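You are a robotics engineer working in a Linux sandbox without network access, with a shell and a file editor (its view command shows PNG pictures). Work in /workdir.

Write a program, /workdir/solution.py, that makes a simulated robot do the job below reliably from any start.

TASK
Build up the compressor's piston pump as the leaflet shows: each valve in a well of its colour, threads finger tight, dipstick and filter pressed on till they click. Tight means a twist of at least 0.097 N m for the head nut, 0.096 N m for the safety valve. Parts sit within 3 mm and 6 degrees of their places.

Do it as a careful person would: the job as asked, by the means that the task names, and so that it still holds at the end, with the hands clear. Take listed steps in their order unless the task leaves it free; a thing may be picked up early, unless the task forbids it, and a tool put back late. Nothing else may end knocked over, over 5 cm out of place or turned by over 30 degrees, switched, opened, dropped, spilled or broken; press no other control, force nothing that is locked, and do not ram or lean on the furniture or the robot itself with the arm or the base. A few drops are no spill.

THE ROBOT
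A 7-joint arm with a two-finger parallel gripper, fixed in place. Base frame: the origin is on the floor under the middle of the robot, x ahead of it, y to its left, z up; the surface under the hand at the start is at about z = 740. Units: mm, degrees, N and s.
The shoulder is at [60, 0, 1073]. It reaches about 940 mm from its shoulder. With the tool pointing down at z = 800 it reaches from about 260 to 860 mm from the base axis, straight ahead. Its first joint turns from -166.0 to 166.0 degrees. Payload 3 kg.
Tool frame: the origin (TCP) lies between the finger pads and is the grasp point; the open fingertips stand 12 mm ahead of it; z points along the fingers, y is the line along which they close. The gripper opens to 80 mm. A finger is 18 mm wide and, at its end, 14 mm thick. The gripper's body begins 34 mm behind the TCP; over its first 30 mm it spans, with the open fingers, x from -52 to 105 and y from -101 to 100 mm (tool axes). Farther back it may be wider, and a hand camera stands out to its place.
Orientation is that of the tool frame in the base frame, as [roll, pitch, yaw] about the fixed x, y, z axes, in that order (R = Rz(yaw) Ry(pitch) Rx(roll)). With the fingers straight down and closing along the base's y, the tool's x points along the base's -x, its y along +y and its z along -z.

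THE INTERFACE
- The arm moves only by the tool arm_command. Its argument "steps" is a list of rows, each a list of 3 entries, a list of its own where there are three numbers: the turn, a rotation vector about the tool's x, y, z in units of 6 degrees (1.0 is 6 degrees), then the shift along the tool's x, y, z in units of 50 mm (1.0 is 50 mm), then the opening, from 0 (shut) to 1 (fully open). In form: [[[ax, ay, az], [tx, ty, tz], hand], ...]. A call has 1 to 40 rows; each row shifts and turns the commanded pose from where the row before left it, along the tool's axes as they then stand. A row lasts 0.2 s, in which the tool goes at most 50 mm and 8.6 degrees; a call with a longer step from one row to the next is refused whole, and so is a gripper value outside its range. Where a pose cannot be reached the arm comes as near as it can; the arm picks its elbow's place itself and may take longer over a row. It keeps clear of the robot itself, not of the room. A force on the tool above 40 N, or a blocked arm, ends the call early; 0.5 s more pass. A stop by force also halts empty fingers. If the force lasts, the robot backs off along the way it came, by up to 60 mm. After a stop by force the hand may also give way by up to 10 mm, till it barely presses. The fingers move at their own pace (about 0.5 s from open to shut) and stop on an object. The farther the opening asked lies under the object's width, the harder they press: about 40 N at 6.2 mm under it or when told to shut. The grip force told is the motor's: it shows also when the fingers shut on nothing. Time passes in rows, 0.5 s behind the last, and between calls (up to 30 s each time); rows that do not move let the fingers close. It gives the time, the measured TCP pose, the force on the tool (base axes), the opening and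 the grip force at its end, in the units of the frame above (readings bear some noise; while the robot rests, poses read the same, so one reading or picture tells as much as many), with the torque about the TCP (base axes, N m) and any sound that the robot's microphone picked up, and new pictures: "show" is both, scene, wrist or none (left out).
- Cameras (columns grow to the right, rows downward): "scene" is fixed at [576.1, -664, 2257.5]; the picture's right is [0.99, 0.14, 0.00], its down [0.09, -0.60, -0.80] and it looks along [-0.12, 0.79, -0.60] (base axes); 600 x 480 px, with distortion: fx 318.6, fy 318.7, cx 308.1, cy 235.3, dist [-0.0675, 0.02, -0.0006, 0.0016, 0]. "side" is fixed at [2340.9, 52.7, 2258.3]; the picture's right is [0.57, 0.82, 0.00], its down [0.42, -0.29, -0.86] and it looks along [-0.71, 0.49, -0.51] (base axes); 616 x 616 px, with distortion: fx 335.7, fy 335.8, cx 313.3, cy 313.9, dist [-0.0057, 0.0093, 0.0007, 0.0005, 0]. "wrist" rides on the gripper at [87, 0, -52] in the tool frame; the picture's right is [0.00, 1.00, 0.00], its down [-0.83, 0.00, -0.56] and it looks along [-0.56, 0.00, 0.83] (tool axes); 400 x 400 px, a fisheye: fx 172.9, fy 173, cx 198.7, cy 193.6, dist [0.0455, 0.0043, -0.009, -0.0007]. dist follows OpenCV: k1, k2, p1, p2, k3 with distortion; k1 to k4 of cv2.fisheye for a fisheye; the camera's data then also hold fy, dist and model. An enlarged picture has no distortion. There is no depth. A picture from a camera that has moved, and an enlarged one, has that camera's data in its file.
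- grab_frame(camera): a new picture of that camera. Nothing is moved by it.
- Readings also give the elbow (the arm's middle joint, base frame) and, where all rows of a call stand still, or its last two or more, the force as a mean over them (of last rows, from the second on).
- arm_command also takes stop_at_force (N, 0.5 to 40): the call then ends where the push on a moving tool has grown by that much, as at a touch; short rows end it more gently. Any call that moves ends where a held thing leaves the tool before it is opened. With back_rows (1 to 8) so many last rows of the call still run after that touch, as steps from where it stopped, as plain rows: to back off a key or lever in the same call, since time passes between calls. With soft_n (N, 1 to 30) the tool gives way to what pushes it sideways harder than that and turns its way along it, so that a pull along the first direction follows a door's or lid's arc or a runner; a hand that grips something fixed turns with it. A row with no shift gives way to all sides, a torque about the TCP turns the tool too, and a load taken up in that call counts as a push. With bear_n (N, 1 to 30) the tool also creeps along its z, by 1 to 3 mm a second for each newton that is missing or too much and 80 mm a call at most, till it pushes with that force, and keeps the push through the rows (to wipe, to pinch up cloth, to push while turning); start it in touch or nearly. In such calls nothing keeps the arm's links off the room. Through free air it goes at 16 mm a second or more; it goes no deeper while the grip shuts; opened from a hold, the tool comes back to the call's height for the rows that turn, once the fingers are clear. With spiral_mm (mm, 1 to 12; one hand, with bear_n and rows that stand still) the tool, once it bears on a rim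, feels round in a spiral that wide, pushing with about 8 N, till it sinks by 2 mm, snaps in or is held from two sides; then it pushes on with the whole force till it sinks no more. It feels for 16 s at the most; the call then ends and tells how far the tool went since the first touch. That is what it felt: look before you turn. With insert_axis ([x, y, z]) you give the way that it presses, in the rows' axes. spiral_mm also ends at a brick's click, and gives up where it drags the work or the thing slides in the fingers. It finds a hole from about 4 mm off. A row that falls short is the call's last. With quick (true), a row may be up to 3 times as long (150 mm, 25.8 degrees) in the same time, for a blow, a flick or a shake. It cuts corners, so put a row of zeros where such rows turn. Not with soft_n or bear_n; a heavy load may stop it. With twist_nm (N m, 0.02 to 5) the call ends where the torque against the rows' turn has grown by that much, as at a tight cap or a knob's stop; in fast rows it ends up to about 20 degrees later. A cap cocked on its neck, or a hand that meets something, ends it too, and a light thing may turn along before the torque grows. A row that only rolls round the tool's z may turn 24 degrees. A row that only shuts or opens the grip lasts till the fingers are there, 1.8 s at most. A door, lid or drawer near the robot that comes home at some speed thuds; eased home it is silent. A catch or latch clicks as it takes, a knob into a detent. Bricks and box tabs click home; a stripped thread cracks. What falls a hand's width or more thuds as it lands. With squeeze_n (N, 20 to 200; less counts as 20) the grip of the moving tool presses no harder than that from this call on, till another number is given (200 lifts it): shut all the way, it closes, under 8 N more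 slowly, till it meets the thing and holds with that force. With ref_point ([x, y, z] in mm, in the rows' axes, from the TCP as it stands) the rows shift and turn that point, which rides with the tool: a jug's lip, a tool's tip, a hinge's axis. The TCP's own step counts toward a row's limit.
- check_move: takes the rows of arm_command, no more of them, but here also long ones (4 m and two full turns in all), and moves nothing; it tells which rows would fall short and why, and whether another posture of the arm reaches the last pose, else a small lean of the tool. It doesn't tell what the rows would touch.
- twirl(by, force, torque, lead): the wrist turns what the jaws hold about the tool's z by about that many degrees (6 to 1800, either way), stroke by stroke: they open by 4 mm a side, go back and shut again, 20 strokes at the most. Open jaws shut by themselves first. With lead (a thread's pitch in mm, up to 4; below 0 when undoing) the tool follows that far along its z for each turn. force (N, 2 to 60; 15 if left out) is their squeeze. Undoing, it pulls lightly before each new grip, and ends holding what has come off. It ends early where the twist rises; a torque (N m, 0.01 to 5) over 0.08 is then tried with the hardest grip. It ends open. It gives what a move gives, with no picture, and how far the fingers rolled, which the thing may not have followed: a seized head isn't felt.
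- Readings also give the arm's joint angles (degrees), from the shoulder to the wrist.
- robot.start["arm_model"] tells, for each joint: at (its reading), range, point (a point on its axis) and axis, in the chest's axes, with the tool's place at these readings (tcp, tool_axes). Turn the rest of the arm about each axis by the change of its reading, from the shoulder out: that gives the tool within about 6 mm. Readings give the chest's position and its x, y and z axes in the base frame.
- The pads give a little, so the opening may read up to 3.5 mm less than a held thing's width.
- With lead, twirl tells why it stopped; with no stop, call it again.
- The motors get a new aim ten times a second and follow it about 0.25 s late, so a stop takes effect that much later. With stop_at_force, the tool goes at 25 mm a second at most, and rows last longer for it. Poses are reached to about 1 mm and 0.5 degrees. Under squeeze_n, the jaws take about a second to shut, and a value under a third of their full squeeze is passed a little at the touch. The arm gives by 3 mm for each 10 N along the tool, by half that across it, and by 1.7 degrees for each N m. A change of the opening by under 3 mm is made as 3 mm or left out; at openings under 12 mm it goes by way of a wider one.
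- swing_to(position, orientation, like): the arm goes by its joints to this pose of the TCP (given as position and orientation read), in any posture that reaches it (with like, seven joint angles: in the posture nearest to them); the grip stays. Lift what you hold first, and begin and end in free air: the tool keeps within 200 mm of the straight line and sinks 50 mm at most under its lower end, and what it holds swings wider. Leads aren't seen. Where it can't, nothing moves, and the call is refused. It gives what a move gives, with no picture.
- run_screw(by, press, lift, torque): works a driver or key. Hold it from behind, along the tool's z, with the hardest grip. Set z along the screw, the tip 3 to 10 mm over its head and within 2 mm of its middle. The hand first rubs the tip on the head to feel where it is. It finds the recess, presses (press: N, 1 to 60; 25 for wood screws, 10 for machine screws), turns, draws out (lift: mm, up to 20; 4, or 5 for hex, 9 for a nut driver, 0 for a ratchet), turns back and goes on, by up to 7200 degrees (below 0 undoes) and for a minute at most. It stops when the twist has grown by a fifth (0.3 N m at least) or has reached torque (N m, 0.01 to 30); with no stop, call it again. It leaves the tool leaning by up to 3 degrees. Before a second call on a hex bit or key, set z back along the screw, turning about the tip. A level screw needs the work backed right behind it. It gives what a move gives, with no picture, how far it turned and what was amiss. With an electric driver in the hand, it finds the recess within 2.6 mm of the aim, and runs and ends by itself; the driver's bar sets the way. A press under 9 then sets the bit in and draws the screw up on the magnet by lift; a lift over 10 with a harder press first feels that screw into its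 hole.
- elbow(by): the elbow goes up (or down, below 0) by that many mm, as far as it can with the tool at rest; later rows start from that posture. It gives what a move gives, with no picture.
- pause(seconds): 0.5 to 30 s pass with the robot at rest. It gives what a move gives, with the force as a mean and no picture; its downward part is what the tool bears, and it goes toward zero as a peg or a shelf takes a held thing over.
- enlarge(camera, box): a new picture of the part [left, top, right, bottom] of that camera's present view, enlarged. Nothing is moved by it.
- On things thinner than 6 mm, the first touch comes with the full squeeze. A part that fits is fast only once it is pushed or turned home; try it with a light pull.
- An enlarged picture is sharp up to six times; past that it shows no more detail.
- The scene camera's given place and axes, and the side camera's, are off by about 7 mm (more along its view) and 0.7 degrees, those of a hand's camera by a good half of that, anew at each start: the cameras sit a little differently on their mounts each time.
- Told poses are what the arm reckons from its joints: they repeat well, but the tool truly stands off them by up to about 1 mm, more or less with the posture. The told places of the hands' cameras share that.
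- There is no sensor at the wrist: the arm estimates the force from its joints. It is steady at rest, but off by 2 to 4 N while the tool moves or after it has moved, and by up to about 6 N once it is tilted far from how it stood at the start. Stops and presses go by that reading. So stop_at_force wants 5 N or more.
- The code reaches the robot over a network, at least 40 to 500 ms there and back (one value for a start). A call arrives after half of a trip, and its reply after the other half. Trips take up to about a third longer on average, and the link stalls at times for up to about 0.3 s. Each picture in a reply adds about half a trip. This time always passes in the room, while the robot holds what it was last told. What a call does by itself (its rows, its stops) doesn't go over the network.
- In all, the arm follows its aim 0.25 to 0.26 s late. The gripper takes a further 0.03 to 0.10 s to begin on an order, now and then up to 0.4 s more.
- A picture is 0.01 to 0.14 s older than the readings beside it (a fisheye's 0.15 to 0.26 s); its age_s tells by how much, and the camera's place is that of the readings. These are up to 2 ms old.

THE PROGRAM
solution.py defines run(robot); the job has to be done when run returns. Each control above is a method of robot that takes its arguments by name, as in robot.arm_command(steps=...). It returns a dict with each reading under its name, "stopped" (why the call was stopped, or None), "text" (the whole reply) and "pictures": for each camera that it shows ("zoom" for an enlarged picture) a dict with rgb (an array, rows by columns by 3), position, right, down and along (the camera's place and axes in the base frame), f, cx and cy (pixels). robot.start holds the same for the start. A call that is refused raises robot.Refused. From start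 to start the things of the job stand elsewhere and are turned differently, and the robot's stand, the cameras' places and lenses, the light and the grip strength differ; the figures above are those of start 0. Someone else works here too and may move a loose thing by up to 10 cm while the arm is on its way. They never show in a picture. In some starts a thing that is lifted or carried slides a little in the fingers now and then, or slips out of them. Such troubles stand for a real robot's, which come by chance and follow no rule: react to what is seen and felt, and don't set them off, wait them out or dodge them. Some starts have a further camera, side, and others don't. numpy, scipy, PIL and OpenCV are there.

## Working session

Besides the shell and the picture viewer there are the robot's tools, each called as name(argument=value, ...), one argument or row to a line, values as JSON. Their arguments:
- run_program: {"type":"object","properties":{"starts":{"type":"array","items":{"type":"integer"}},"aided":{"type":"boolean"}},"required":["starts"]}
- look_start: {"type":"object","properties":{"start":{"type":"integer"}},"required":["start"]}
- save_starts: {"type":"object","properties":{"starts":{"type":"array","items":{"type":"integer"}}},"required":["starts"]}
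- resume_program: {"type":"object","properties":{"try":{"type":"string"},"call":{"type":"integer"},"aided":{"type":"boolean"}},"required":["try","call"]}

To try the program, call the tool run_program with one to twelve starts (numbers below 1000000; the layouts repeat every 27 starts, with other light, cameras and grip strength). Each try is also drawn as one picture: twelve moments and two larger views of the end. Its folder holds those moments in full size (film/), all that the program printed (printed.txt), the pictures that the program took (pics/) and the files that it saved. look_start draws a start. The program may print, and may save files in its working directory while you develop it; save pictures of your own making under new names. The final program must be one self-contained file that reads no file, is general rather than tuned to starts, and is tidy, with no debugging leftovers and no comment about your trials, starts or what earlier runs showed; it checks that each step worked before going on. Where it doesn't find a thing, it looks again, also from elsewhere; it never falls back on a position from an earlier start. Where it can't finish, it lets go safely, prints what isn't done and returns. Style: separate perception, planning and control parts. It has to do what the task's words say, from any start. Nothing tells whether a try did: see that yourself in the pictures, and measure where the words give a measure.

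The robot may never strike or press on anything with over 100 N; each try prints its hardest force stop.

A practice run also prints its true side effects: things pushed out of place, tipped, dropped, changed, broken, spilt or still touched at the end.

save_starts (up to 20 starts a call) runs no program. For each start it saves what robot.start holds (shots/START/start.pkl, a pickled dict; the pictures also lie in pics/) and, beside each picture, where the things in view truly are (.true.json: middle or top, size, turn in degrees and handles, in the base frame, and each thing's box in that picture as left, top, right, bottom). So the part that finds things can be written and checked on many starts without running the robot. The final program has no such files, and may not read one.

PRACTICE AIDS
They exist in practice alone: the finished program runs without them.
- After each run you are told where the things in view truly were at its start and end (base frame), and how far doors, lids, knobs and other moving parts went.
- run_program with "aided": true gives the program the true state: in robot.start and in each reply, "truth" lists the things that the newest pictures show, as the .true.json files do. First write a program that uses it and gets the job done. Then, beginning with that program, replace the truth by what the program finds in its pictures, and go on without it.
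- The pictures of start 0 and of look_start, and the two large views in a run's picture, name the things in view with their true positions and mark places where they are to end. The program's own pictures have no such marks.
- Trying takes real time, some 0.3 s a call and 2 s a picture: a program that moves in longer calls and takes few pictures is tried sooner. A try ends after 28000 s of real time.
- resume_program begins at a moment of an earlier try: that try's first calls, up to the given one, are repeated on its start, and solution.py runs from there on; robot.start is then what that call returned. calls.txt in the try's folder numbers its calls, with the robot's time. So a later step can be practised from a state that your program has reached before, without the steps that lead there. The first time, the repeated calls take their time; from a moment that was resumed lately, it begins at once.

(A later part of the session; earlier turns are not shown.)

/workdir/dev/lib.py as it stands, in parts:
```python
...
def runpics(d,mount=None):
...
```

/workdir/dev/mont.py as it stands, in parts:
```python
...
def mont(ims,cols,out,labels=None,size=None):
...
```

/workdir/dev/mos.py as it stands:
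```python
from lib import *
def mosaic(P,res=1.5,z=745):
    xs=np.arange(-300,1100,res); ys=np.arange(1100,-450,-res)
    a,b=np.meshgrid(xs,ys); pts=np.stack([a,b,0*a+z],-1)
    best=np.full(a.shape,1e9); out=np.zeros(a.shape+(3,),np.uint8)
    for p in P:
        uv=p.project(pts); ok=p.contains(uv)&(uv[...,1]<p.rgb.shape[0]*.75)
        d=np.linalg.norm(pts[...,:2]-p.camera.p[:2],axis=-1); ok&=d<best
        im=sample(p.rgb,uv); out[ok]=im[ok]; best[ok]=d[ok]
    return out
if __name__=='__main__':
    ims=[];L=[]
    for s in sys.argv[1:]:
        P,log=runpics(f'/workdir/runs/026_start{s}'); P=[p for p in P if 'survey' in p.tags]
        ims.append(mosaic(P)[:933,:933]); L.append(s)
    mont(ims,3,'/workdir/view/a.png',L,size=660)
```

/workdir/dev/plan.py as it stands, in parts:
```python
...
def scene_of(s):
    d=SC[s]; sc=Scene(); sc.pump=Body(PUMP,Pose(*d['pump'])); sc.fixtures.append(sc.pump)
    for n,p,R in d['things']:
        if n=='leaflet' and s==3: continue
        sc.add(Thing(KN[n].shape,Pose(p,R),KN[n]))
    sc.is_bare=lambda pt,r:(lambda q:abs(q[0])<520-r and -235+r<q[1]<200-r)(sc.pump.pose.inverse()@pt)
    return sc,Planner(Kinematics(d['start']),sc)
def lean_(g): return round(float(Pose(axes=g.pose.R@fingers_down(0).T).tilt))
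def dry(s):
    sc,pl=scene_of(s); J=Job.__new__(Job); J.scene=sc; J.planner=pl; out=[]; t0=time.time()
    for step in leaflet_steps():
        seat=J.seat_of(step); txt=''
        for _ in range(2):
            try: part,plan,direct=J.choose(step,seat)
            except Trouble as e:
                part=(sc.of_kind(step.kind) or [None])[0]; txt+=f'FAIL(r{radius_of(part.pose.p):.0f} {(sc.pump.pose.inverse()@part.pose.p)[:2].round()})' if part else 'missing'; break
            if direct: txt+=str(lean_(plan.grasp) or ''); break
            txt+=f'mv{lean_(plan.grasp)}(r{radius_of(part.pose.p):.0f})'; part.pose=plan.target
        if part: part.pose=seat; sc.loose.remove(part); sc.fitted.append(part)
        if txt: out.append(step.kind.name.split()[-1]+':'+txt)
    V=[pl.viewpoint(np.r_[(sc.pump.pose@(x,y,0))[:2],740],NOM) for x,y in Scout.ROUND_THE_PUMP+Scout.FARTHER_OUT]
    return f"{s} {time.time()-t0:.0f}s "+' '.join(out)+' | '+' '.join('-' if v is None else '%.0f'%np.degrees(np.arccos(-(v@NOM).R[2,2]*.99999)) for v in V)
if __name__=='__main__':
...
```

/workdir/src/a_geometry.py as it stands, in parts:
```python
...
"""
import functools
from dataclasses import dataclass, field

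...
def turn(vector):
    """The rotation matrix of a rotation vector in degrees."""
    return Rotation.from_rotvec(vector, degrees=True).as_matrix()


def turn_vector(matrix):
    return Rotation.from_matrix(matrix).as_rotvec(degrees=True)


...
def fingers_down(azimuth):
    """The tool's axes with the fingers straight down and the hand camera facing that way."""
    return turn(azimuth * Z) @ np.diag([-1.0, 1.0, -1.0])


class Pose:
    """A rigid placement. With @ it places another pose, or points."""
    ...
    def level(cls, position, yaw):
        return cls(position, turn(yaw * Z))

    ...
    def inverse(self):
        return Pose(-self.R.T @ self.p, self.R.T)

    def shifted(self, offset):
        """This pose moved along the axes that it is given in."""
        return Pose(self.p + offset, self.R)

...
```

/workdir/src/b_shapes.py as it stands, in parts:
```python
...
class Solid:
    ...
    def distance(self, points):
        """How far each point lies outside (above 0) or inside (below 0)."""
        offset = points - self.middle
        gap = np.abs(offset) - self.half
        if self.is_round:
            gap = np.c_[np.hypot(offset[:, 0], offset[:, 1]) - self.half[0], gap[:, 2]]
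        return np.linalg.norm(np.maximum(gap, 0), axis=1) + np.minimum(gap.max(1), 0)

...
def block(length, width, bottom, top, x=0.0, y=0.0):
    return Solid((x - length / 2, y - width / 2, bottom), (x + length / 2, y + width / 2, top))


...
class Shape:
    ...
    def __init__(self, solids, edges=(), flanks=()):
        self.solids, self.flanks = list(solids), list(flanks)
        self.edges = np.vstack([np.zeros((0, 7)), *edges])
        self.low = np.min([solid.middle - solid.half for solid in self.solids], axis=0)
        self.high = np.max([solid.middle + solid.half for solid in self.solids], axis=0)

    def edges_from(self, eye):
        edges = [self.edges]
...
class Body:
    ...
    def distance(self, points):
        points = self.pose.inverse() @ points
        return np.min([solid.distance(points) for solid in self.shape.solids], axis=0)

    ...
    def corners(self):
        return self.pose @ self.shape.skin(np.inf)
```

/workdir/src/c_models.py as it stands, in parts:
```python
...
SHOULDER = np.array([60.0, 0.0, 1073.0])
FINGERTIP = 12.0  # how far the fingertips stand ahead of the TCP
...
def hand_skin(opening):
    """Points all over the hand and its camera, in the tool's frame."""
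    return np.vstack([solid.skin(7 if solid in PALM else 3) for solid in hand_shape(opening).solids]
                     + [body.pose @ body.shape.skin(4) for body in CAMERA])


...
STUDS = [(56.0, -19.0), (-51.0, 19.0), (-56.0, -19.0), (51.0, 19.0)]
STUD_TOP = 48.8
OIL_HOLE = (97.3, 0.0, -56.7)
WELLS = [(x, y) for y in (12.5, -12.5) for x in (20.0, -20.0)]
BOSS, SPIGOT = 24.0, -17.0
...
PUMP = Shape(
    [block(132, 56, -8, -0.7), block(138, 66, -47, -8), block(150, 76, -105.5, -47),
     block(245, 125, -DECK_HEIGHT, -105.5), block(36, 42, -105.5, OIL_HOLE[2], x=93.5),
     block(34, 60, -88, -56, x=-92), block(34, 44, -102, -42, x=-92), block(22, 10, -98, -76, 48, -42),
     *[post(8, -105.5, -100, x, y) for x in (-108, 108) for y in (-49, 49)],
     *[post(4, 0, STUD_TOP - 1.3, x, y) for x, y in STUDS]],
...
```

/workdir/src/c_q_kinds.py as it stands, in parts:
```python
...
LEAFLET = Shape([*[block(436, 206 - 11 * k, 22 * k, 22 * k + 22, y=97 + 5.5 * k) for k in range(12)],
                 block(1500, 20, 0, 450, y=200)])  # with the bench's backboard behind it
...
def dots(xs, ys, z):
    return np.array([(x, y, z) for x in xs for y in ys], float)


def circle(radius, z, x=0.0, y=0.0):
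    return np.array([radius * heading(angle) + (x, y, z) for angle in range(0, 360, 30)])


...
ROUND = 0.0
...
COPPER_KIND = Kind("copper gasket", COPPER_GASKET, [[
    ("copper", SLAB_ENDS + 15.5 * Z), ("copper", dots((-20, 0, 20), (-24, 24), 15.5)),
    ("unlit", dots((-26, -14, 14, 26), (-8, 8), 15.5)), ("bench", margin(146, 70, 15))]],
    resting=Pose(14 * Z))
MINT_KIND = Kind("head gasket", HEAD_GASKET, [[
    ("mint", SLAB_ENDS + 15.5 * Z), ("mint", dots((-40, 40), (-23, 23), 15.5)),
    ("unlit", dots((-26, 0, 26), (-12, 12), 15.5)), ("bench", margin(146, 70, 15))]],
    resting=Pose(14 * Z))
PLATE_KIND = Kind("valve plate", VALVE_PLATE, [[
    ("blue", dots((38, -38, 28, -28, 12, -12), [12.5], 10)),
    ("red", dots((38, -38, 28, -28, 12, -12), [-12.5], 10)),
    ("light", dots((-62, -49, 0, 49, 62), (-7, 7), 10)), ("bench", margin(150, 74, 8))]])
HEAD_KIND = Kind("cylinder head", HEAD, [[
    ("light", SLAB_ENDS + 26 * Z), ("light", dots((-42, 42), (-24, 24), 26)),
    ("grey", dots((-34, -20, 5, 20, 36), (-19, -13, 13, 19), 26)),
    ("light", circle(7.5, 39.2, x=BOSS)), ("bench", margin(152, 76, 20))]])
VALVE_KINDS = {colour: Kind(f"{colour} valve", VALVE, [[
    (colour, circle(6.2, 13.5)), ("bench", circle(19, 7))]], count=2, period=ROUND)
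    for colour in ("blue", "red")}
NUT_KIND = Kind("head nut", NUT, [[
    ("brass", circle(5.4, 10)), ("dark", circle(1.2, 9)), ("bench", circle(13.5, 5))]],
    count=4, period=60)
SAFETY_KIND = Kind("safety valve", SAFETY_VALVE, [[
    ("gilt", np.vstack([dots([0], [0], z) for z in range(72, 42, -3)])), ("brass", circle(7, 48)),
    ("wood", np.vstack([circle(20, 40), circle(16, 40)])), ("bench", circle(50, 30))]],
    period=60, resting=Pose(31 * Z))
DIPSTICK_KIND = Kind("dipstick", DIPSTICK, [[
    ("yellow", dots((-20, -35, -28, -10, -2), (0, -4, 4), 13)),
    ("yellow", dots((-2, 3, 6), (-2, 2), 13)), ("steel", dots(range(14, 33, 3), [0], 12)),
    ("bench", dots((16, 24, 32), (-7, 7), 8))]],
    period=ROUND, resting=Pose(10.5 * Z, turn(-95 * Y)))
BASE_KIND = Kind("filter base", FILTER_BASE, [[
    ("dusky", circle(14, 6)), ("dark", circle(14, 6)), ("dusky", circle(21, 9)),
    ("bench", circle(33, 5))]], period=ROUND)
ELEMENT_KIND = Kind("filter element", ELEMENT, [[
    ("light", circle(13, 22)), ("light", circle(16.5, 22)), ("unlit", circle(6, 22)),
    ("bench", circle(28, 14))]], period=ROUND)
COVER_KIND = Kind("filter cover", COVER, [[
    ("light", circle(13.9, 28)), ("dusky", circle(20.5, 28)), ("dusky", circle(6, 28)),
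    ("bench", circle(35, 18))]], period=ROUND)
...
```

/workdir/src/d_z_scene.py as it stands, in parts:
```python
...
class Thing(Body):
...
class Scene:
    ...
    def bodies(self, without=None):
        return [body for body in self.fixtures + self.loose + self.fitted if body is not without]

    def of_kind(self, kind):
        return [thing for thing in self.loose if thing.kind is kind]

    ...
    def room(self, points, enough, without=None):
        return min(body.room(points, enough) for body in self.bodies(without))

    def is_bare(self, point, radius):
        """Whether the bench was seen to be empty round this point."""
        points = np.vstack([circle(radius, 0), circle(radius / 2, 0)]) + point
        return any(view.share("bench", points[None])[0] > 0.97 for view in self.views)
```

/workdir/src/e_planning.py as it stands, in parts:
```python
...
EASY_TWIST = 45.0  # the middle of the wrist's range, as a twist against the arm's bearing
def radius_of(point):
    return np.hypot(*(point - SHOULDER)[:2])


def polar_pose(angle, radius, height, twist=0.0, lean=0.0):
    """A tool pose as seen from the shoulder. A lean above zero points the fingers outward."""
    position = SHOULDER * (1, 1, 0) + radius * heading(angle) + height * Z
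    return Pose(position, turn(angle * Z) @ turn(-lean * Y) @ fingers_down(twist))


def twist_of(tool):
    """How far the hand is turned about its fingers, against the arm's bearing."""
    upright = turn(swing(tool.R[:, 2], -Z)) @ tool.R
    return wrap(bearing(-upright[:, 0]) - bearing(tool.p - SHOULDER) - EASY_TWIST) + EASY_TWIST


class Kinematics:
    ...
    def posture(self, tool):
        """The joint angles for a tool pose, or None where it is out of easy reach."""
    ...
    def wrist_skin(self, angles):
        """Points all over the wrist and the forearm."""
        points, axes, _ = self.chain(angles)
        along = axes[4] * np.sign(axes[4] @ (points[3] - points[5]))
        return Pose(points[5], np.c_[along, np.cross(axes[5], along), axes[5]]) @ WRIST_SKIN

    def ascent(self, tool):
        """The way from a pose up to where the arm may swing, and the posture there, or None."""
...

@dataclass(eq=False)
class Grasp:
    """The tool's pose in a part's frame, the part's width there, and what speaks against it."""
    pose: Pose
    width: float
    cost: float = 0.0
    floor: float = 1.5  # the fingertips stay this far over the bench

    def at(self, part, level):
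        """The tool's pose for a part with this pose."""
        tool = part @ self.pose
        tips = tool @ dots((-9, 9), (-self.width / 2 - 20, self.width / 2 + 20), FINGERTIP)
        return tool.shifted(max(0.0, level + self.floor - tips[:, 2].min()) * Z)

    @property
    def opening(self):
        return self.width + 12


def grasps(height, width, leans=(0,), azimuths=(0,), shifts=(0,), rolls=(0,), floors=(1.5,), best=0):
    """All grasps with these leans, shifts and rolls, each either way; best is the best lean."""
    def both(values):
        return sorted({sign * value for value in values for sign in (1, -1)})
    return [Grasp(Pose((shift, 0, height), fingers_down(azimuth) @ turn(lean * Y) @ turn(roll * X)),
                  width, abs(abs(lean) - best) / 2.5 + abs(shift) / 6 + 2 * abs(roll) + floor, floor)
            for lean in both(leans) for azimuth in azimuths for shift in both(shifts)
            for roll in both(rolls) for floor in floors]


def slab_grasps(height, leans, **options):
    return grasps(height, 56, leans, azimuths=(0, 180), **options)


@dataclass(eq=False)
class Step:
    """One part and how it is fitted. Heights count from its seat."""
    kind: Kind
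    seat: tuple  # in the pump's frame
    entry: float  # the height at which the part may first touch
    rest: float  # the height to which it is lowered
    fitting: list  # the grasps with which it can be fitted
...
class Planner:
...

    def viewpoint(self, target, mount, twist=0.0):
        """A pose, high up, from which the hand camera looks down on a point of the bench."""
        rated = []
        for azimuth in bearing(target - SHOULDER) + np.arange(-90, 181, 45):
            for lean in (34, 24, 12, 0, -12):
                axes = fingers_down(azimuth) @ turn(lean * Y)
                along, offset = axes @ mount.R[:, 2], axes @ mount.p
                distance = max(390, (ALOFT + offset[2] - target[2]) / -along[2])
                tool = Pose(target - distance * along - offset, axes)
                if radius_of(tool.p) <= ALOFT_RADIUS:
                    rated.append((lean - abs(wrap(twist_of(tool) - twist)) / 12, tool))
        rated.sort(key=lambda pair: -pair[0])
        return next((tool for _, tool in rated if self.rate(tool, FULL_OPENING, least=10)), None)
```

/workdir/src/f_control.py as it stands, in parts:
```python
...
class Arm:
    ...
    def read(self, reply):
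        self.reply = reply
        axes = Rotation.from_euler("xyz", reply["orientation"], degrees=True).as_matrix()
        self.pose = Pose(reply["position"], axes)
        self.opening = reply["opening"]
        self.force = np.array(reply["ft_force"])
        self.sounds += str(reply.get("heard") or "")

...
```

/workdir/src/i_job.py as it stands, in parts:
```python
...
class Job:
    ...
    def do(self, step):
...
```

View /workdir/view/a.png

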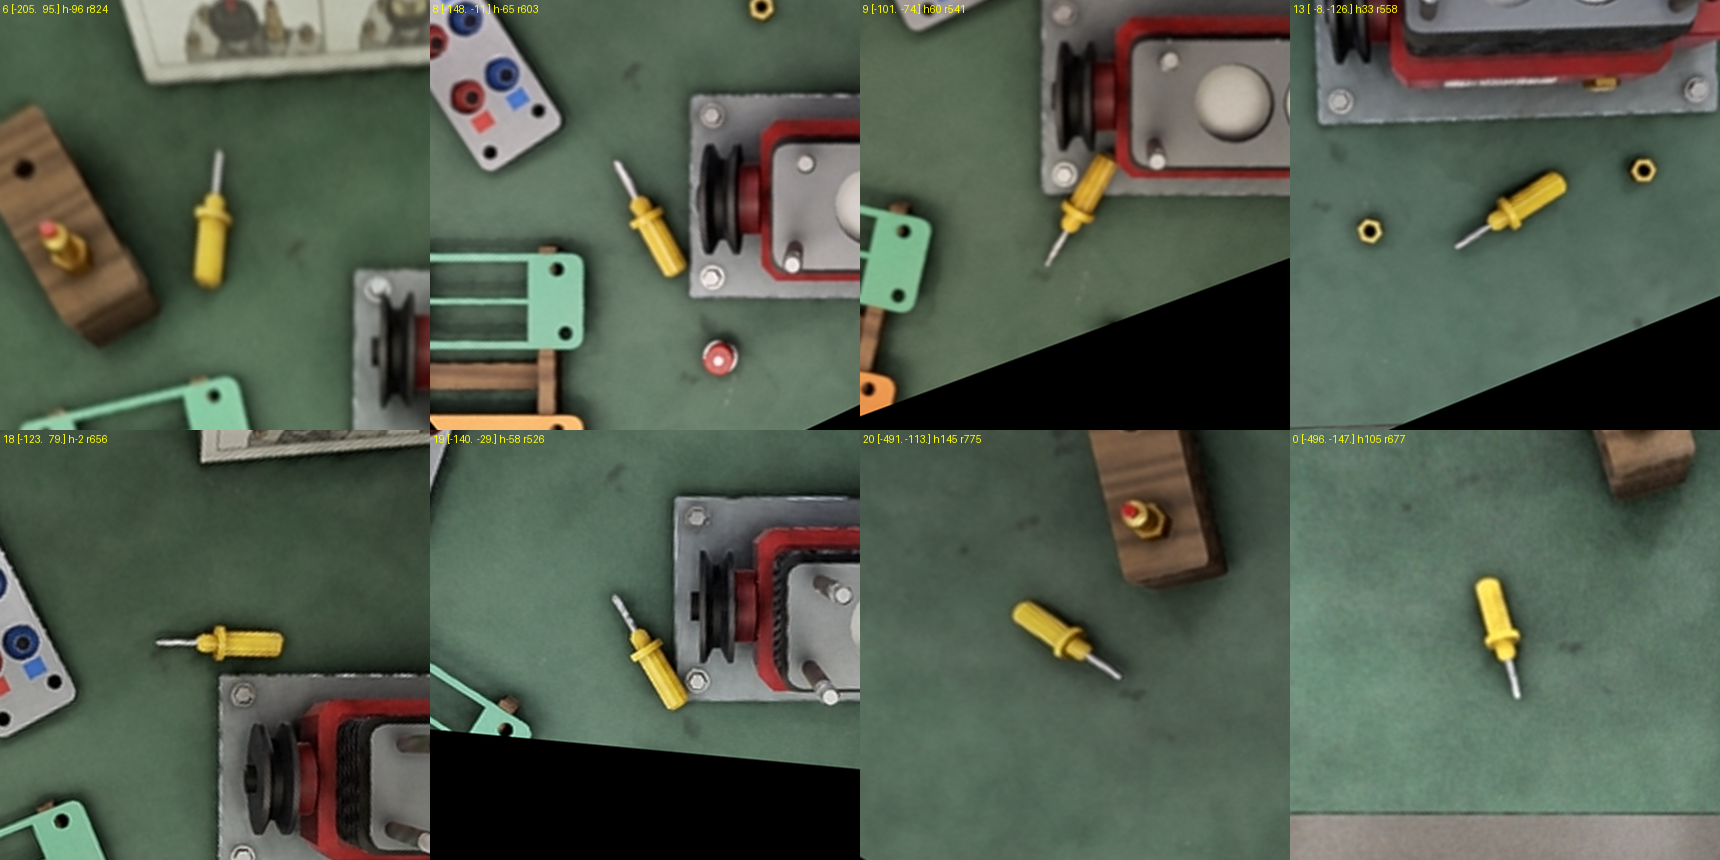

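```bash
cd /workdir && python - <<'E'
s=open('src/c_models.py').read()
s=s.replace("block(34, 60, -88, -56, x=-92), block(34, 44, -102, -42, x=-92), block(22, 10, -98, -76, 48, -42),",
"block(34, 60, -105.5, -56, x=-92), block(34, 44, -105.5, -42, x=-92),\n     block(22, 10, -105.5, -76, 48, -42),")
open('src/c_models.py','w').write(s)

s=open('src/b_shapes.py').read()
s=s.replace('''        self.high = np.max([solid.middle + solid.half for solid in self.solids], axis=0)
''','''        self.high = np.max([solid.middle + solid.half for solid in self.solids], axis=0)
        self.radius = np.linalg.norm(np.maximum(-self.low, self.high))
''')
open('src/b_shapes.py','w').write(s)

s=open('src/d_z_scene.py').read()
s=s.replace('''        return min(body.room(points, enough) for body in self.bodies(without))
''','''        """The least distance from any body to any of these points, up to what is enough."""
        low, high = points.min(0) - enough, points.max(0) + enough
        return min((body.room(points, enough) for body in self.bodies(without)
                    if np.linalg.norm(body.pose.p - np.clip(body.pose.p, low, high)) < body.shape.radius),
                   default=enough)
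''')
open('src/d_z_scene.py','w').write(s)

s=open('src/e_planning.py').read()
a=s.index('@dataclass(eq=False)\nclass Grasp'); b=s.index('    def viewpoint')
new='''@dataclass(eq=False)
class Grasp:
    """The tool's pose in a part's frame, the part's width there, and what speaks against it."""
    pose: Pose
    width: float
    cost: float
    floor: float  # the fingertips stay this far over the bench
    skew: float  # the part turns by this much as the jaws shut on it

    @property
    def opening(self):
        return self.width + 11

    def settled(self, part):
        """The pose that a part takes as the jaws shut."""
        return part @ Pose.level((0, 0, 0), self.skew)

    def at(self, part, level):
        """The tool's pose for a part with this pose."""
        tool, reach = self.settled(part) @ self.pose, self.opening / 2 + 14
        tips = tool @ dots((-9, 9), (-reach, reach), FINGERTIP)
        return tool.shifted(max(0.0, level + self.floor - tips[:, 2].min()) * Z)


def grasps(height, width, leans=(0,), shifts=(0,), rolls=(0,), skews=(0,), floors=(1.5,),
           azimuths=(0,), best=0, cost=0):
    """All grasps with these leans, shifts, rolls and skews, each either way. One lean is best."""
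    signed = [sorted({sign * value for value in values for sign in (1, -1)})
              for values in (leans, shifts, rolls, skews)]
    return [Grasp(Pose((shift, 0, height), fingers_down(azimuth) @ turn(lean * Y) @ turn(roll * X)), width,
                  cost + abs(abs(lean) - best) / 4 + 8 * abs(shift) / width + abs(roll) / 2
                  + abs(skew) / 8 + (floor - floors[0]) / 2, floor, skew)
            for lean, shift, roll, skew, floor, azimuth in itertools.product(*signed, floors, azimuths)]


def slab_grasps(height, *args, **options):
    return grasps(height, 56, *args, azimuths=(0, 180), **options)


@dataclass(eq=False)
class Step:
    """One part and how it is fitted. Heights count from its seat."""
    kind: Kind
    seat: tuple  # in the pump's frame
    entry: float  # the height at which the part may first touch
    rest: float  # the height to which it is lowered
    fitting: list  # the grasps with which it can be fitted
    spare: list  # further grasps with which it can be moved to a better place
    squeeze: float = 40.0
    gap: float = 5.0  # how far each finger opens when it lets go
    finish: str = "lay"  # or "press" or "screw"


def leaflet_steps():
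    """The leaflet's steps in their order."""
    leans = range(0, 50, 5)
    gasket = slab_grasps(3, (0, 10, 20, 30), (0, 10, 20), (0, 4))
    lying = range(40, 145, 10)
    dipstick = [*grasps(20, 14, lying, best=90), *grasps(2, 20, lying, floors=(2, 7.5), best=90, cost=2),
                *grasps(-23, 3.7, lying, floors=(3, 7.5), best=90, cost=5)]
    valve = grasps(12, 19, leans, (0, 3), floors=(1.5, 8))
    nut = grasps(10, 13, leans, (0, 3), skews=(0, 12, 24))
    return [
        Step(COPPER_KIND, (0, 0, 0), STUD_TOP, 9.5, gasket, [], squeeze=20),
        Step(DIPSTICK_KIND, OIL_HOLE, 36, 1.5, grasps(22, 14, (55, 65, 75, 90), best=65), dipstick,
             squeeze=200, finish="press"),
        Step(PLATE_KIND, (0, 0, 1.5), STUD_TOP - 1.5, 0, slab_grasps(14, (0, 12)),
             slab_grasps(10, range(0, 60, 8), (0, 15, 30, 45), (0, 3))),
        *[Step(VALVE_KINDS["blue" if y > 0 else "red"], (x, y, 5.5), 6, 0, grasps(19.5, 17), valve, gap=2)
          for x, y in WELLS],
        Step(MINT_KIND, (0, 0, 11.5), STUD_TOP - 11.5, 10, gasket, [], squeeze=20),
        Step(HEAD_KIND, (0, 0, 13), STUD_TOP - 13, 0, slab_grasps(25) + slab_grasps(27, (12,)),
             slab_grasps(27, range(0, 60, 8), (0, 15, 30), (0, 5, 10)), squeeze=200),
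        *[Step(NUT_KIND, (x, y, 39), STUD_TOP - 39, 8.2, grasps(13.5, 13), nut, gap=2.75, finish="screw")
          for x, y in STUDS],
        Step(SAFETY_KIND, (BOSS, 0, 44), 8.2, 3.6,
             grasps(24, 17, range(0, 36, 7), rolls=(0, 7), skews=(0, 15), floors=(43,)), [],
             gap=3, finish="screw"),
        Step(BASE_KIND, (SPIGOT, 0, 55), 12.2, 1.5, grasps(23.5, 19), grasps(10, 49, leans),
             squeeze=200, finish="press"),
        Step(ELEMENT_KIND, (SPIGOT, 0, 60.3), 12.7, 0, grasps(22, 36),
             grasps(15, 36, leans, floors=(1.5, 8)), squeeze=20),
        Step(COVER_KIND, (SPIGOT, 0, 60.3), 22, 1.5, grasps(20, 50), grasps(17, 50, leans, floors=(1.5, 8)),
             squeeze=200, finish="press")]


@dataclass
class Plan:
    """A part is taken, as if it had the pose source, and brought to the pose target."""
    grasp: Grasp
    source: Pose
    target: Pose


def alike(pose, period):
    """The poses in which a thing with this period is the same as in this one."""
    return [pose @ Pose.level((0, 0, 0), yaw) for yaw in np.arange(0, 360, period or 15)]


def best_of(rated):
    """Of pairs of a rating (or None) and a choice, the one that is rated best, or two Nones."""
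    return max((pair for pair in rated if pair[0] is not None), key=lambda pair: pair[0],
               default=(None, None))


class Planner:
    """Chooses poses of the hand that are in reach and clear of everything in the scene."""

    AMPLE = 12.0  # more room round the hand than this is no better
    BEST = 6 * AMPLE ** 0.5

    def __init__(self, kinematics, scene):
        self.kinematics, self.scene = kinematics, scene

    def rate(self, tool, opening, part=None, least=2.0):
        """How good a pose of the hand is, or None where it will not do."""
        points = tool @ hand_skin(opening)
        if points[:, 2].min() < self.scene.level + 1:
            return None
        room = self.scene.room(points, self.AMPLE, part)
        angles = self.kinematics.posture(tool) if room >= least else None
        if angles is None or self.kinematics.ascent(tool) is None:
            return None
        points = self.kinematics.wrist_skin(angles)
        wrist_room = min(self.scene.room(points, 2 * self.AMPLE, part),
                         points[:, 2].min() - self.scene.level)
        if wrist_room < 3:
            return None
        return 6 * np.sqrt(min(room, wrist_room / 2)) - (abs(twist_of(tool) - EASY_TWIST) / 90) ** 3

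    def taking(self, part, grasp):
        """The best of the poses that a part may be said to have, for this grasp."""
        def rate(pose):
            tool = grasp.at(pose, self.scene.level)
            if tool.R[2, 2] > 0 or part.room(tool @ hand_skin(grasp.opening), 2) < 0.5:
                return None
            return self.rate(tool, grasp.opening, part)
        if part.kind.has_heading or part.kind.period:
            poses = alike(part.pose, part.kind.period or 180)
        else:
            poses = alike(Pose(part.pose.p, self.scene.pump.pose.R), ROUND)
        return best_of((rate(pose), pose) for pose in poses)

    def seating(self, step, seat, grasp, in_part):
        """The best of the poses that a part may have in its seat, with the tool so placed on it."""
        def rate(pose, turns=(0,)):
            ratings = [self.rate((pose @ Pose.level(height * Z, -angle) @ in_part),
                                 grasp.width + 2 * step.gap, least=0.2) for angle in turns]
            return None if None in ratings else min(ratings)
        is_screwed = step.finish == "screw"
        height = 0 if is_screwed else step.rest
        poses = alike(seat, 360 if step.kind.period == 360 else 6 if step.gap < 3 else 15)
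        if is_screwed and Pose(axes=in_part.R @ fingers_down(0).T).tilt < 1:
            return best_of((rate(pose, (0, 20, 40, 60)), pose) for pose in poses)
        return best_of((rate(pose), pose) for pose in poses)

    def fitting(self, part, step, seat):
        """The best plan to take a part from where it is straight to its seat, or None."""
        best, plan = -np.inf, None
        for grasp in sorted(step.fitting, key=lambda grasp: grasp.cost):
            taken, source = self.taking(part, grasp) if best < self.BEST - grasp.cost else (None, None)
            if taken is not None and best < taken - grasp.cost:
                in_part = grasp.settled(source).inverse() @ grasp.at(source, self.scene.level)
                seated, target = self.seating(step, seat, grasp, in_part)
                if seated is not None and best < min(taken, seated + 6) - grasp.cost:
                    best, plan = min(taken, seated + 6) - grasp.cost, Plan(grasp, source, target)
        return plan

    def bare_spots(self, part):
        """Empty places on the bench, in easy reach, with the roomiest first."""
        size = np.abs(part.corners() - part.pose.p)[:, :2].max()
        spots = [polar_pose(angle, radius, self.scene.level).p
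                 for angle in range(-60, 121, 3) for radius in range(400, 701, 25)]
        rated = [(self.scene.room((spot + 5 * Z)[None], size + 70, part) - size, spot)
                 for spot in spots if self.scene.is_bare(spot, size + 8)]
        rated.sort(key=lambda pair: np.linalg.norm(pair[1] - part.pose.p) / 20 - pair[0])
        return [spot for room, spot in rated if room > 12]

    def moving(self, part, step, seat):
        """A plan to move a part to a place from which it can be fitted, or None."""
        best, plan = -np.inf, None
        for grasp in sorted(step.spare, key=lambda grasp: grasp.cost):
            taken, source = self.taking(part, grasp) if best < self.BEST - grasp.cost else (None, None)
            if taken is not None and best < taken - grasp.cost:
                best, plan = taken - grasp.cost, Plan(grasp, source, source)
        for spot in self.bare_spots(part)[:40:3] if plan else ():
            position = np.r_[spot[:2], self.scene.level + part.kind.resting.p[2]]
            targets = [Pose(position, turn(yaw * Z) @ plan.source.R) for yaw in range(0, 360, 30)]
            rated = [(self.rate(plan.grasp.at(target, self.scene.level), plan.grasp.opening, part, 6), target)
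                     for target in targets]
            for _, target in sorted((pair for pair in rated if pair[0] is not None), key=lambda pair: -pair[0]):
                target = plan.grasp.settled(target)
                if self.fitting(Thing(part.shape, target, part.kind), step, seat):
                    return Plan(plan.grasp, plan.source, target)
        return None

    def awkward(self, steps):
        """The parts, each with its step, that could not go straight to their seats in their turn."""
        scene = copy.copy(self.scene)
        scene.loose, scene.fitted = list(scene.loose), list(scene.fitted)
        ahead, found = Planner(self.kinematics, scene), []
        for step in steps:
            seat = scene.pump.pose @ Pose(step.seat)
            parts = scene.of_kind(step.kind)
            part = next((part for part in parts if ahead.fitting(part, step, seat)), None)
            if parts and part is None:
                part = parts[0]
                found.append((part, step))
            scene.loose = [other for other in scene.loose if other is not part]
            scene.fitted.append(Thing(step.kind.shape, seat, step.kind))
        return found

'''
s=s[:a]+new+s[b:]
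open('src/e_planning.py','w').write(s)
s=open('src/a_geometry.py').read()
s=s.replace("import functools\n","import copy\nimport functools\nimport itertools\n")
open('src/a_geometry.py','w').write(s)

s=open('dev/plan.py').read()
s=s.replace('''    for step in leaflet_steps():
''','''    for part,step in pl.awkward(leaflet_steps()):
        plan=pl.moving(part,step,sc.pump.pose@Pose(step.seat)); out.append(f"[{step.kind.name.split()[-1]} r{radius_of(part.pose.p):.0f} "+(f"{lean_(plan.grasp)} c{plan.grasp.cost:.0f} room {sc.room(plan.grasp.at(plan.source,740)@hand_skin(plan.grasp.opening),12,part):.0f}]" if plan else "no]"))
        if plan: part.pose=plan.target
    for step in leaflet_steps():
''')
s=s.replace('''+' | '+' '.join('-' if v is None else '%.0f'%np.degrees(np.arccos(-(v@NOM).R[2,2]*.99999)) for v in V)''','')
s=s.replace("    V=[pl.viewpoint","    #V=[pl.viewpoint")
open('dev/plan.py','w').write(s)
E
cd dev; export OMP_NUM_THREADS=1 OPENBLAS_NUM_THREADS=1; timeout 570 python plan.py
```

```text
0 22s [nut r669 5 c3 room 12] dipstick:65
1 34s [valve r831 15 c4 room 12] [nut r671 15 c5 room 12] [nut r480 25 c11 room 3] dipstick:65
2 23s [valve r801 0 c5 room 12] dipstick:75 plate:12 head:12
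3 21s [valve r817 10 c2 room 12] dipstick:65
4 25s [nut r843 15 c6 room 12] [nut r571 15 c5 room 12] dipstick:90
5 21s [valve r822 10 c2 room 12] dipstick:75
6 26s [dipstick r824 70 c12 room 6] [nut r764 5 c1 room 9] [element r784 0 c0 room 12] dipstick:65 gasket:11 valve:7
7 19s [base r611 5 c1 room 12] dipstick:90
8 22s [dipstick r603 130 c15 room 8] [nut r678 10 c6 room 12] dipstick:65
9 20s [dipstick r541 100 c8 room 12] [plate r712 8 c6 room 12] dipstick:65
10 20s [base r672 5 c1 room 12] dipstick:90 valve:7
11 18s dipstick:65
12 32s [valve r514 20 c8 room 7] [base r670 5 c1 room 12] dipstick:65
13 36s [dipstick r558 110 c10 room 10] [plate r809 no] [nut r829 no] [element r810 5 c1 room 8] dipstick:75 plate:FAIL(r809 [-145.   90.]) nut:FAIL(r829 [-31. 149.])
14 31s [plate r872 no] [valve r235 25 c6 room 12] [valve r239 25 c6 room 12] dipstick:90 plate:FAIL(r872 [-522.   52.])
15 19s dipstick:65
16 27s [valve r807 5 c1 room 12] [head r819 no] [nut r773 0 c3 room 4] [element r763 5 c1 room 12] dipstick:65 head:mv10(r819)
17 26s [nut r688 15 c9 room 9] dipstick:75
18 20s [dipstick r656 100 c8 room 12] [nut r655 10 c2 room 12] dipstick:65
19 20s [dipstick r526 140 c18 room 2] dipstick:75
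20 21s [dipstick r775 100 c2 room 2] [plate r720 9 c10 room 12] dipstick:65
```

```bash
cd /workdir/dev && cat > w5.py <<'E'
from plan import *
from mos import mosaic
ims=[]
for s in map(int,sys.argv[1:]):
    P,log=runpics(f'/workdir/runs/026_start{s}'); P=[p for p in P if 'survey' in p.tags]; im=mosaic(P).copy(); sc,pl=scene_of(s)
    uv=lambda p:(int((p[0]+300)/1.5),int((1100-p[1])/1.5))
    for b in sc.bodies():
        for so in b.shape.solids[:12]:
            if b.shape is PUMP and so.half[0]<100: continue
            if b.shape is LEAFLET and so is not b.shape.solids[0]: continue
            cv2.polylines(im,[np.array([uv(b.pose@(so.middle+so.half*(a,c,0))) for a,c in((1,1),(1,-1),(-1,-1),(-1,1))])],True,(255,255,0),1)
    cv2.circle(im,uv(SHOULDER),int(800/1.5),(255,0,0),1); ims.append(im[:933,:933])
mont(ims,2,'/workdir/view/a.png',size=900)
E
python w5.py 13 14
```

```text
(no output)
```

View /workdir/view/a.png

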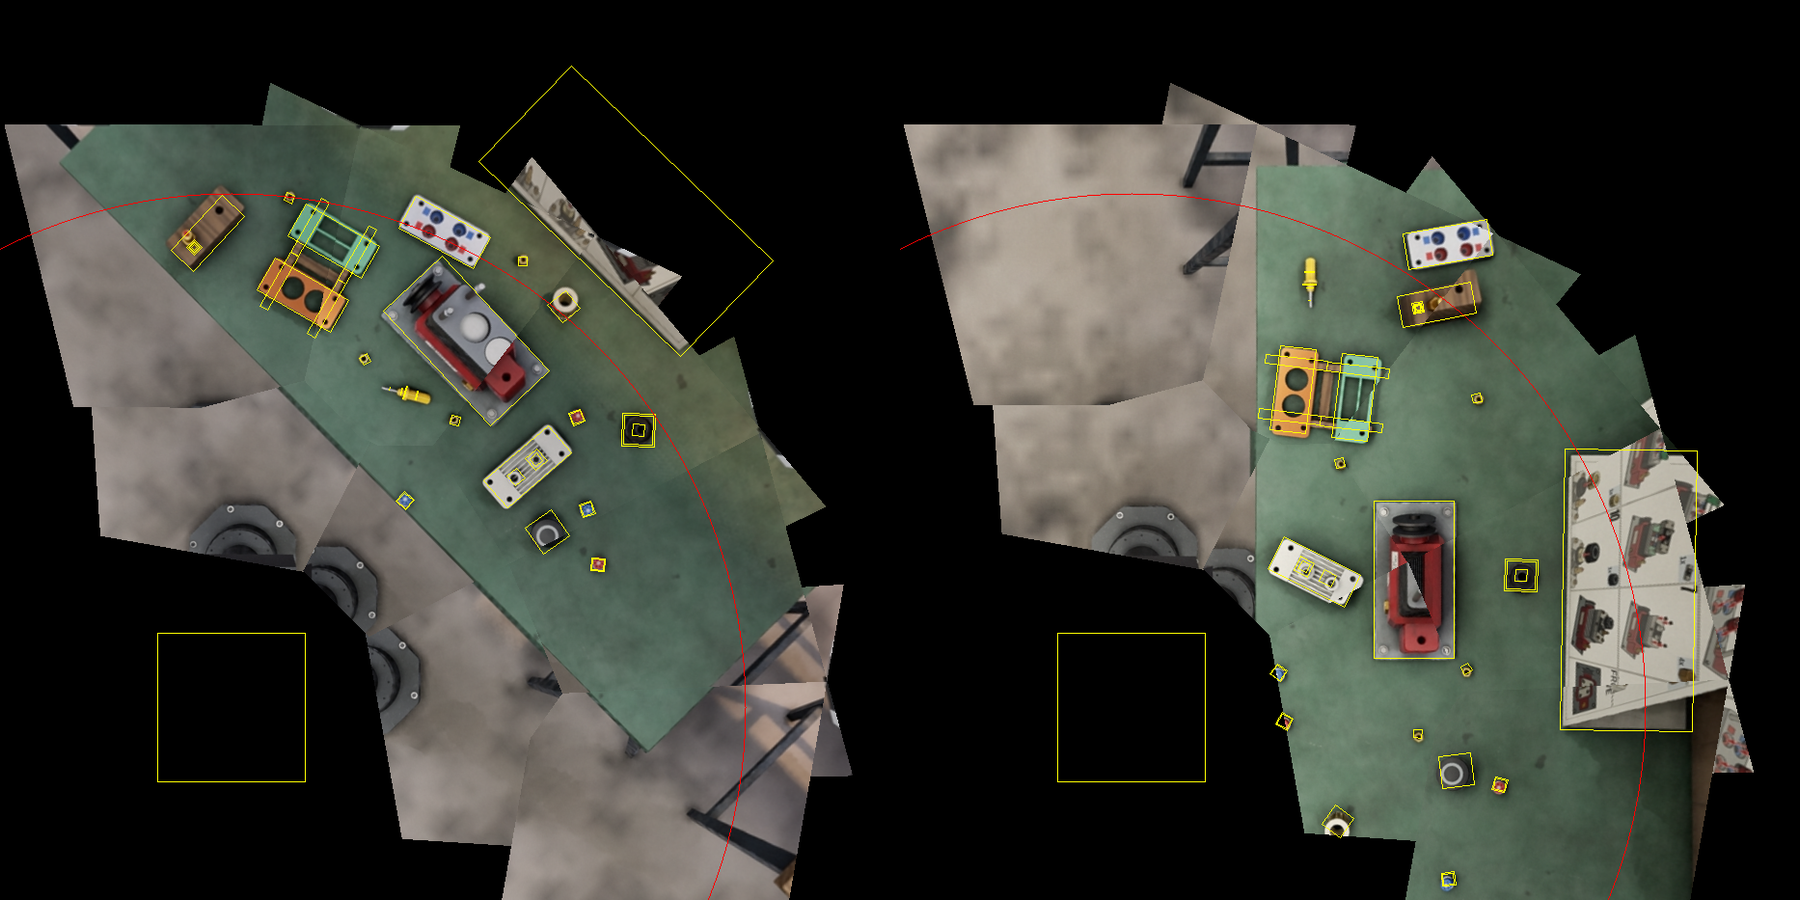

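```bash
cd /workdir && python - <<'E'
s=open('src/e_planning.py').read()
s=s.replace('''    skew: float  # the part turns by this much as the jaws shut on it

    @property
    def opening(self):
        return self.width + 11

    def settled(self, part):
        """The pose that a part takes as the jaws shut."""
        return part @ Pose.level((0, 0, 0), self.skew)
''','''    skew: float  # the part turns by this much as the jaws shut on it,
    rake: float  # and one finger draws it this far to the middle

    @property
    def opening(self):
        return self.width + 11 + 2 * abs(self.rake)

    def settled(self, part):
        """The pose that a part takes as the jaws shut."""
        return part @ Pose.level((0, 0, 0), self.skew) @ Pose(self.rake * Y)
''')
a=s.index('def grasps('); b=s.index('def slab_grasps')
s=s[:a]+'''def grasps(height, width, leans=(0,), shifts=(0,), rolls=(0,), skews=(0,), rakes=(0,), floors=(1.5,),
           azimuths=(0,), best=0, cost=0):
    """All grasps with these leans, shifts, rolls, skews and rakes, each either way."""
    signed = [sorted({sign * value for value in values for sign in (1, -1)})
              for values in (leans, shifts, rolls, skews, rakes)]
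    found = []
    for lean, shift, roll, skew, rake, floor, azimuth in itertools.product(*signed, floors, azimuths):
        pose = Pose((shift, 0, height), fingers_down(azimuth) @ turn(lean * Y) @ turn(roll * X))
        oddness = (abs(abs(lean) - best) / 4 + 8 * abs(shift) / width + abs(roll) / 2 + abs(skew) / 8
                   + 2 * abs(rake) ** 0.5 + (floor - floors[0]) / 2)
        found.append(Grasp(pose, width, cost + oddness, floor, skew, rake))
    return found


'''+s[b:]
s=s.replace("valve = grasps(12, 19, leans, (0, 3), floors=(1.5, 8))","valve = grasps(12, 19, leans, (0, 3), floors=(1.5, 8)) + grasps(12, 19, leans, rakes=(22,))")
s=s.replace("nut = grasps(10, 13, leans, (0, 3), skews=(0, 12, 24))","nut = grasps(10, 13, leans, (0, 3), skews=(0, 12, 24)) + grasps(10, 13, leans, skews=(0, 20), rakes=(25,))")
s=s.replace("slab_grasps(10, range(0, 60, 8), (0, 15, 30, 45), (0, 3))","slab_grasps(10, range(0, 60, 6), (0, 20, 38, 52), (0, 4), rakes=(0, 6))")
open('src/e_planning.py','w').write(s)
s=open('dev/plan.py').read()
s=s.replace('''else "no]"))''','''else "no %s]"%any(pl.taking(part,g)[0] is not None for g in step.spare)))''')
open('dev/plan.py','w').write(s)
E
cd dev; export OMP_NUM_THREADS=1 OPENBLAS_NUM_THREADS=1; timeout 570 python plan.py 13 14 16 1
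```

```text
13 55s [dipstick r558 110 c10 room 10] [plate r809 no True] [nut r829 no False] [element r810 5 c1 room 8] dipstick:75 plate:FAIL(r809 [-145.   90.]) nut:FAIL(r829 [-31. 149.])
14 50s [plate r872 no False] [valve r235 25 c6 room 12] [valve r239 25 c6 room 12] dipstick:90 plate:FAIL(r872 [-522.   52.])
16 27s [valve r807 5 c1 room 12] [head r819 no True] [nut r773 0 c3 room 4] [element r763 5 c1 room 12] dipstick:65 head:mv10(r819)
1 33s [valve r831 15 c4 room 12] [nut r671 15 c5 room 12] [nut r480 25 c11 room 3] dipstick:65
```

```bash
cd /workdir/dev && cat > why.py <<'E'
from plan import *
def why(s,kind,xy,n=6):
    sc,pl=scene_of(s); K=pl.kinematics
    part=min(sc.of_kind(kind),key=lambda t:np.linalg.norm((sc.pump.pose.inverse()@t.pose.p)[:2]-xy)); step=[t for t in leaflet_steps() if t.kind is kind][0]; res=[]
    for g in step.spare:
        for pose in alike(part.pose,kind.period):
            tool=g.at(pose,740); pts=tool@hand_skin(g.opening)
            if pts[:,2].min()<741 or sc.room(pts,2,part)<-8: continue
            ang=K.posture(tool)
            if ang is None: continue
            nm=lambda b:getattr(getattr(b,'kind',None),'name','pump' if b is sc.pump else 'fix')
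            hr=min((round(b.room(pts,30),1),nm(b)) for b in sc.bodies(part)); wr=min((round(b.room(K.wrist_skin(ang),30),1),nm(b)) for b in sc.bodies(part))
            b=min(sc.bodies(part),key=lambda b:b.room(pts,30)); at=hand_skin(g.opening)[np.argmin(b.distance(pts))]
            res.append((min(hr[0],wr[0]),hr,at.round(),wr,np.round(turn_vector(fingers_down(0).T@g.pose.R)),g.pose.p,g.skew,g.rake,round(twist_of(tool)),ang.round(),K.ascent(tool) is not None))
    res.sort(key=lambda r:-r[0]); print(s,kind.name,len(res))
    for r in res[:n]: print('  ',*r)
    print('spots',len(pl.bare_spots(part)))
if __name__=='__main__':
    why(13,NUT_KIND,(-31,149),4); why(14,PLATE_KIND,(-522,52),4); why(13,PLATE_KIND,(-145,90),2)
E
export OMP_NUM_THREADS=1 OPENBLAS_NUM_THREADS=1; python why.py
```

```text
13 head nut 188
   0.7 (np.float64(0.9), 'leaflet') [ -20. -102.  -44.] (np.float64(0.7), 'pump') [  0. -15.   0.] [ 3.  0. 10.] -24 0 39 [ 55.  81.   0.  37.  12.  52. -47.] True
   -0.1 (np.float64(9.7), 'leaflet') [102. -13. -60.] (np.float64(-0.1), 'pump') [ 0. 10.  0.] [ 3.  0. 10.] -24 0 159 [  58.   81.    0.   35.   -5.   54. -156.] True
   -0.4 (np.float64(4.8), 'pump') [ -38.  100. -116.] (np.float64(-0.4), 'pump') [ 0. 20.  0.] [ 0.  0. 10.] 12 0 135 [  59.   76.    0.   46.  -20.   46. -120.] True
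   -0.4 (np.float64(9.9), 'filter element') [10. 57. -6.] (np.float64(-0.4), 'pump') [ 0. 10.  0.] [ 0.  0. 10.] 20 25 145 [  56.   75.    0.   46.   -8.   51. -139.] True
spots 150
14 valve plate 119
   -1.1 (np.float64(-1.1), 'drilled block') [-16.  80. -34.] (30, 'blue valve') [  64.    6. -167.] [-52.   0.  10.] 0 6 130 [ 63.  79.   0.  44. -53.  46. -91.] True
   -1.4 (np.float64(-1.4), 'drilled block') [-16.  73. -34.] (30, 'blue valve') [  64.    6. -167.] [-52.   0.  10.] 0 0 130 [ 63.  77.   0.  48. -54.  45. -89.] True
   -1.8 (np.float64(-1.8), 'drilled block') [-10.  80. -34.] (np.float64(23.2), 'copper gasket') [  81.    6. -159.] [-52.   0.  10.] 0 6 129 [ 64.  78.   0.  47. -71.  48. -75.] True
   -2.0 (np.float64(-2.0), 'drilled block') [-10.  80. -34.] (30, 'blue valve') [  73.    6. -163.] [-52.   0.  10.] 0 6 130 [ 64.  78.   0.  46. -62.  46. -83.] True
spots 1
13 valve plate 56
   21.7 (np.float64(21.7), 'pump') [ -25. -100.  -64.] (30, 'blue valve') [-4. -6. -0.] [-38.   0.  10.] 0 -6 -97 [ 70.  80.   0.  35.  -7.  62. 102.] True
   21.7 (np.float64(21.7), 'pump') [ 25. 100. -64.] (30, 'blue valve') [ -9.   6. 179.] [-38.   0.  10.] 0 -6 83 [ 70.  80.   0.  35.  -7.  62. -78.] True
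spots 0
```

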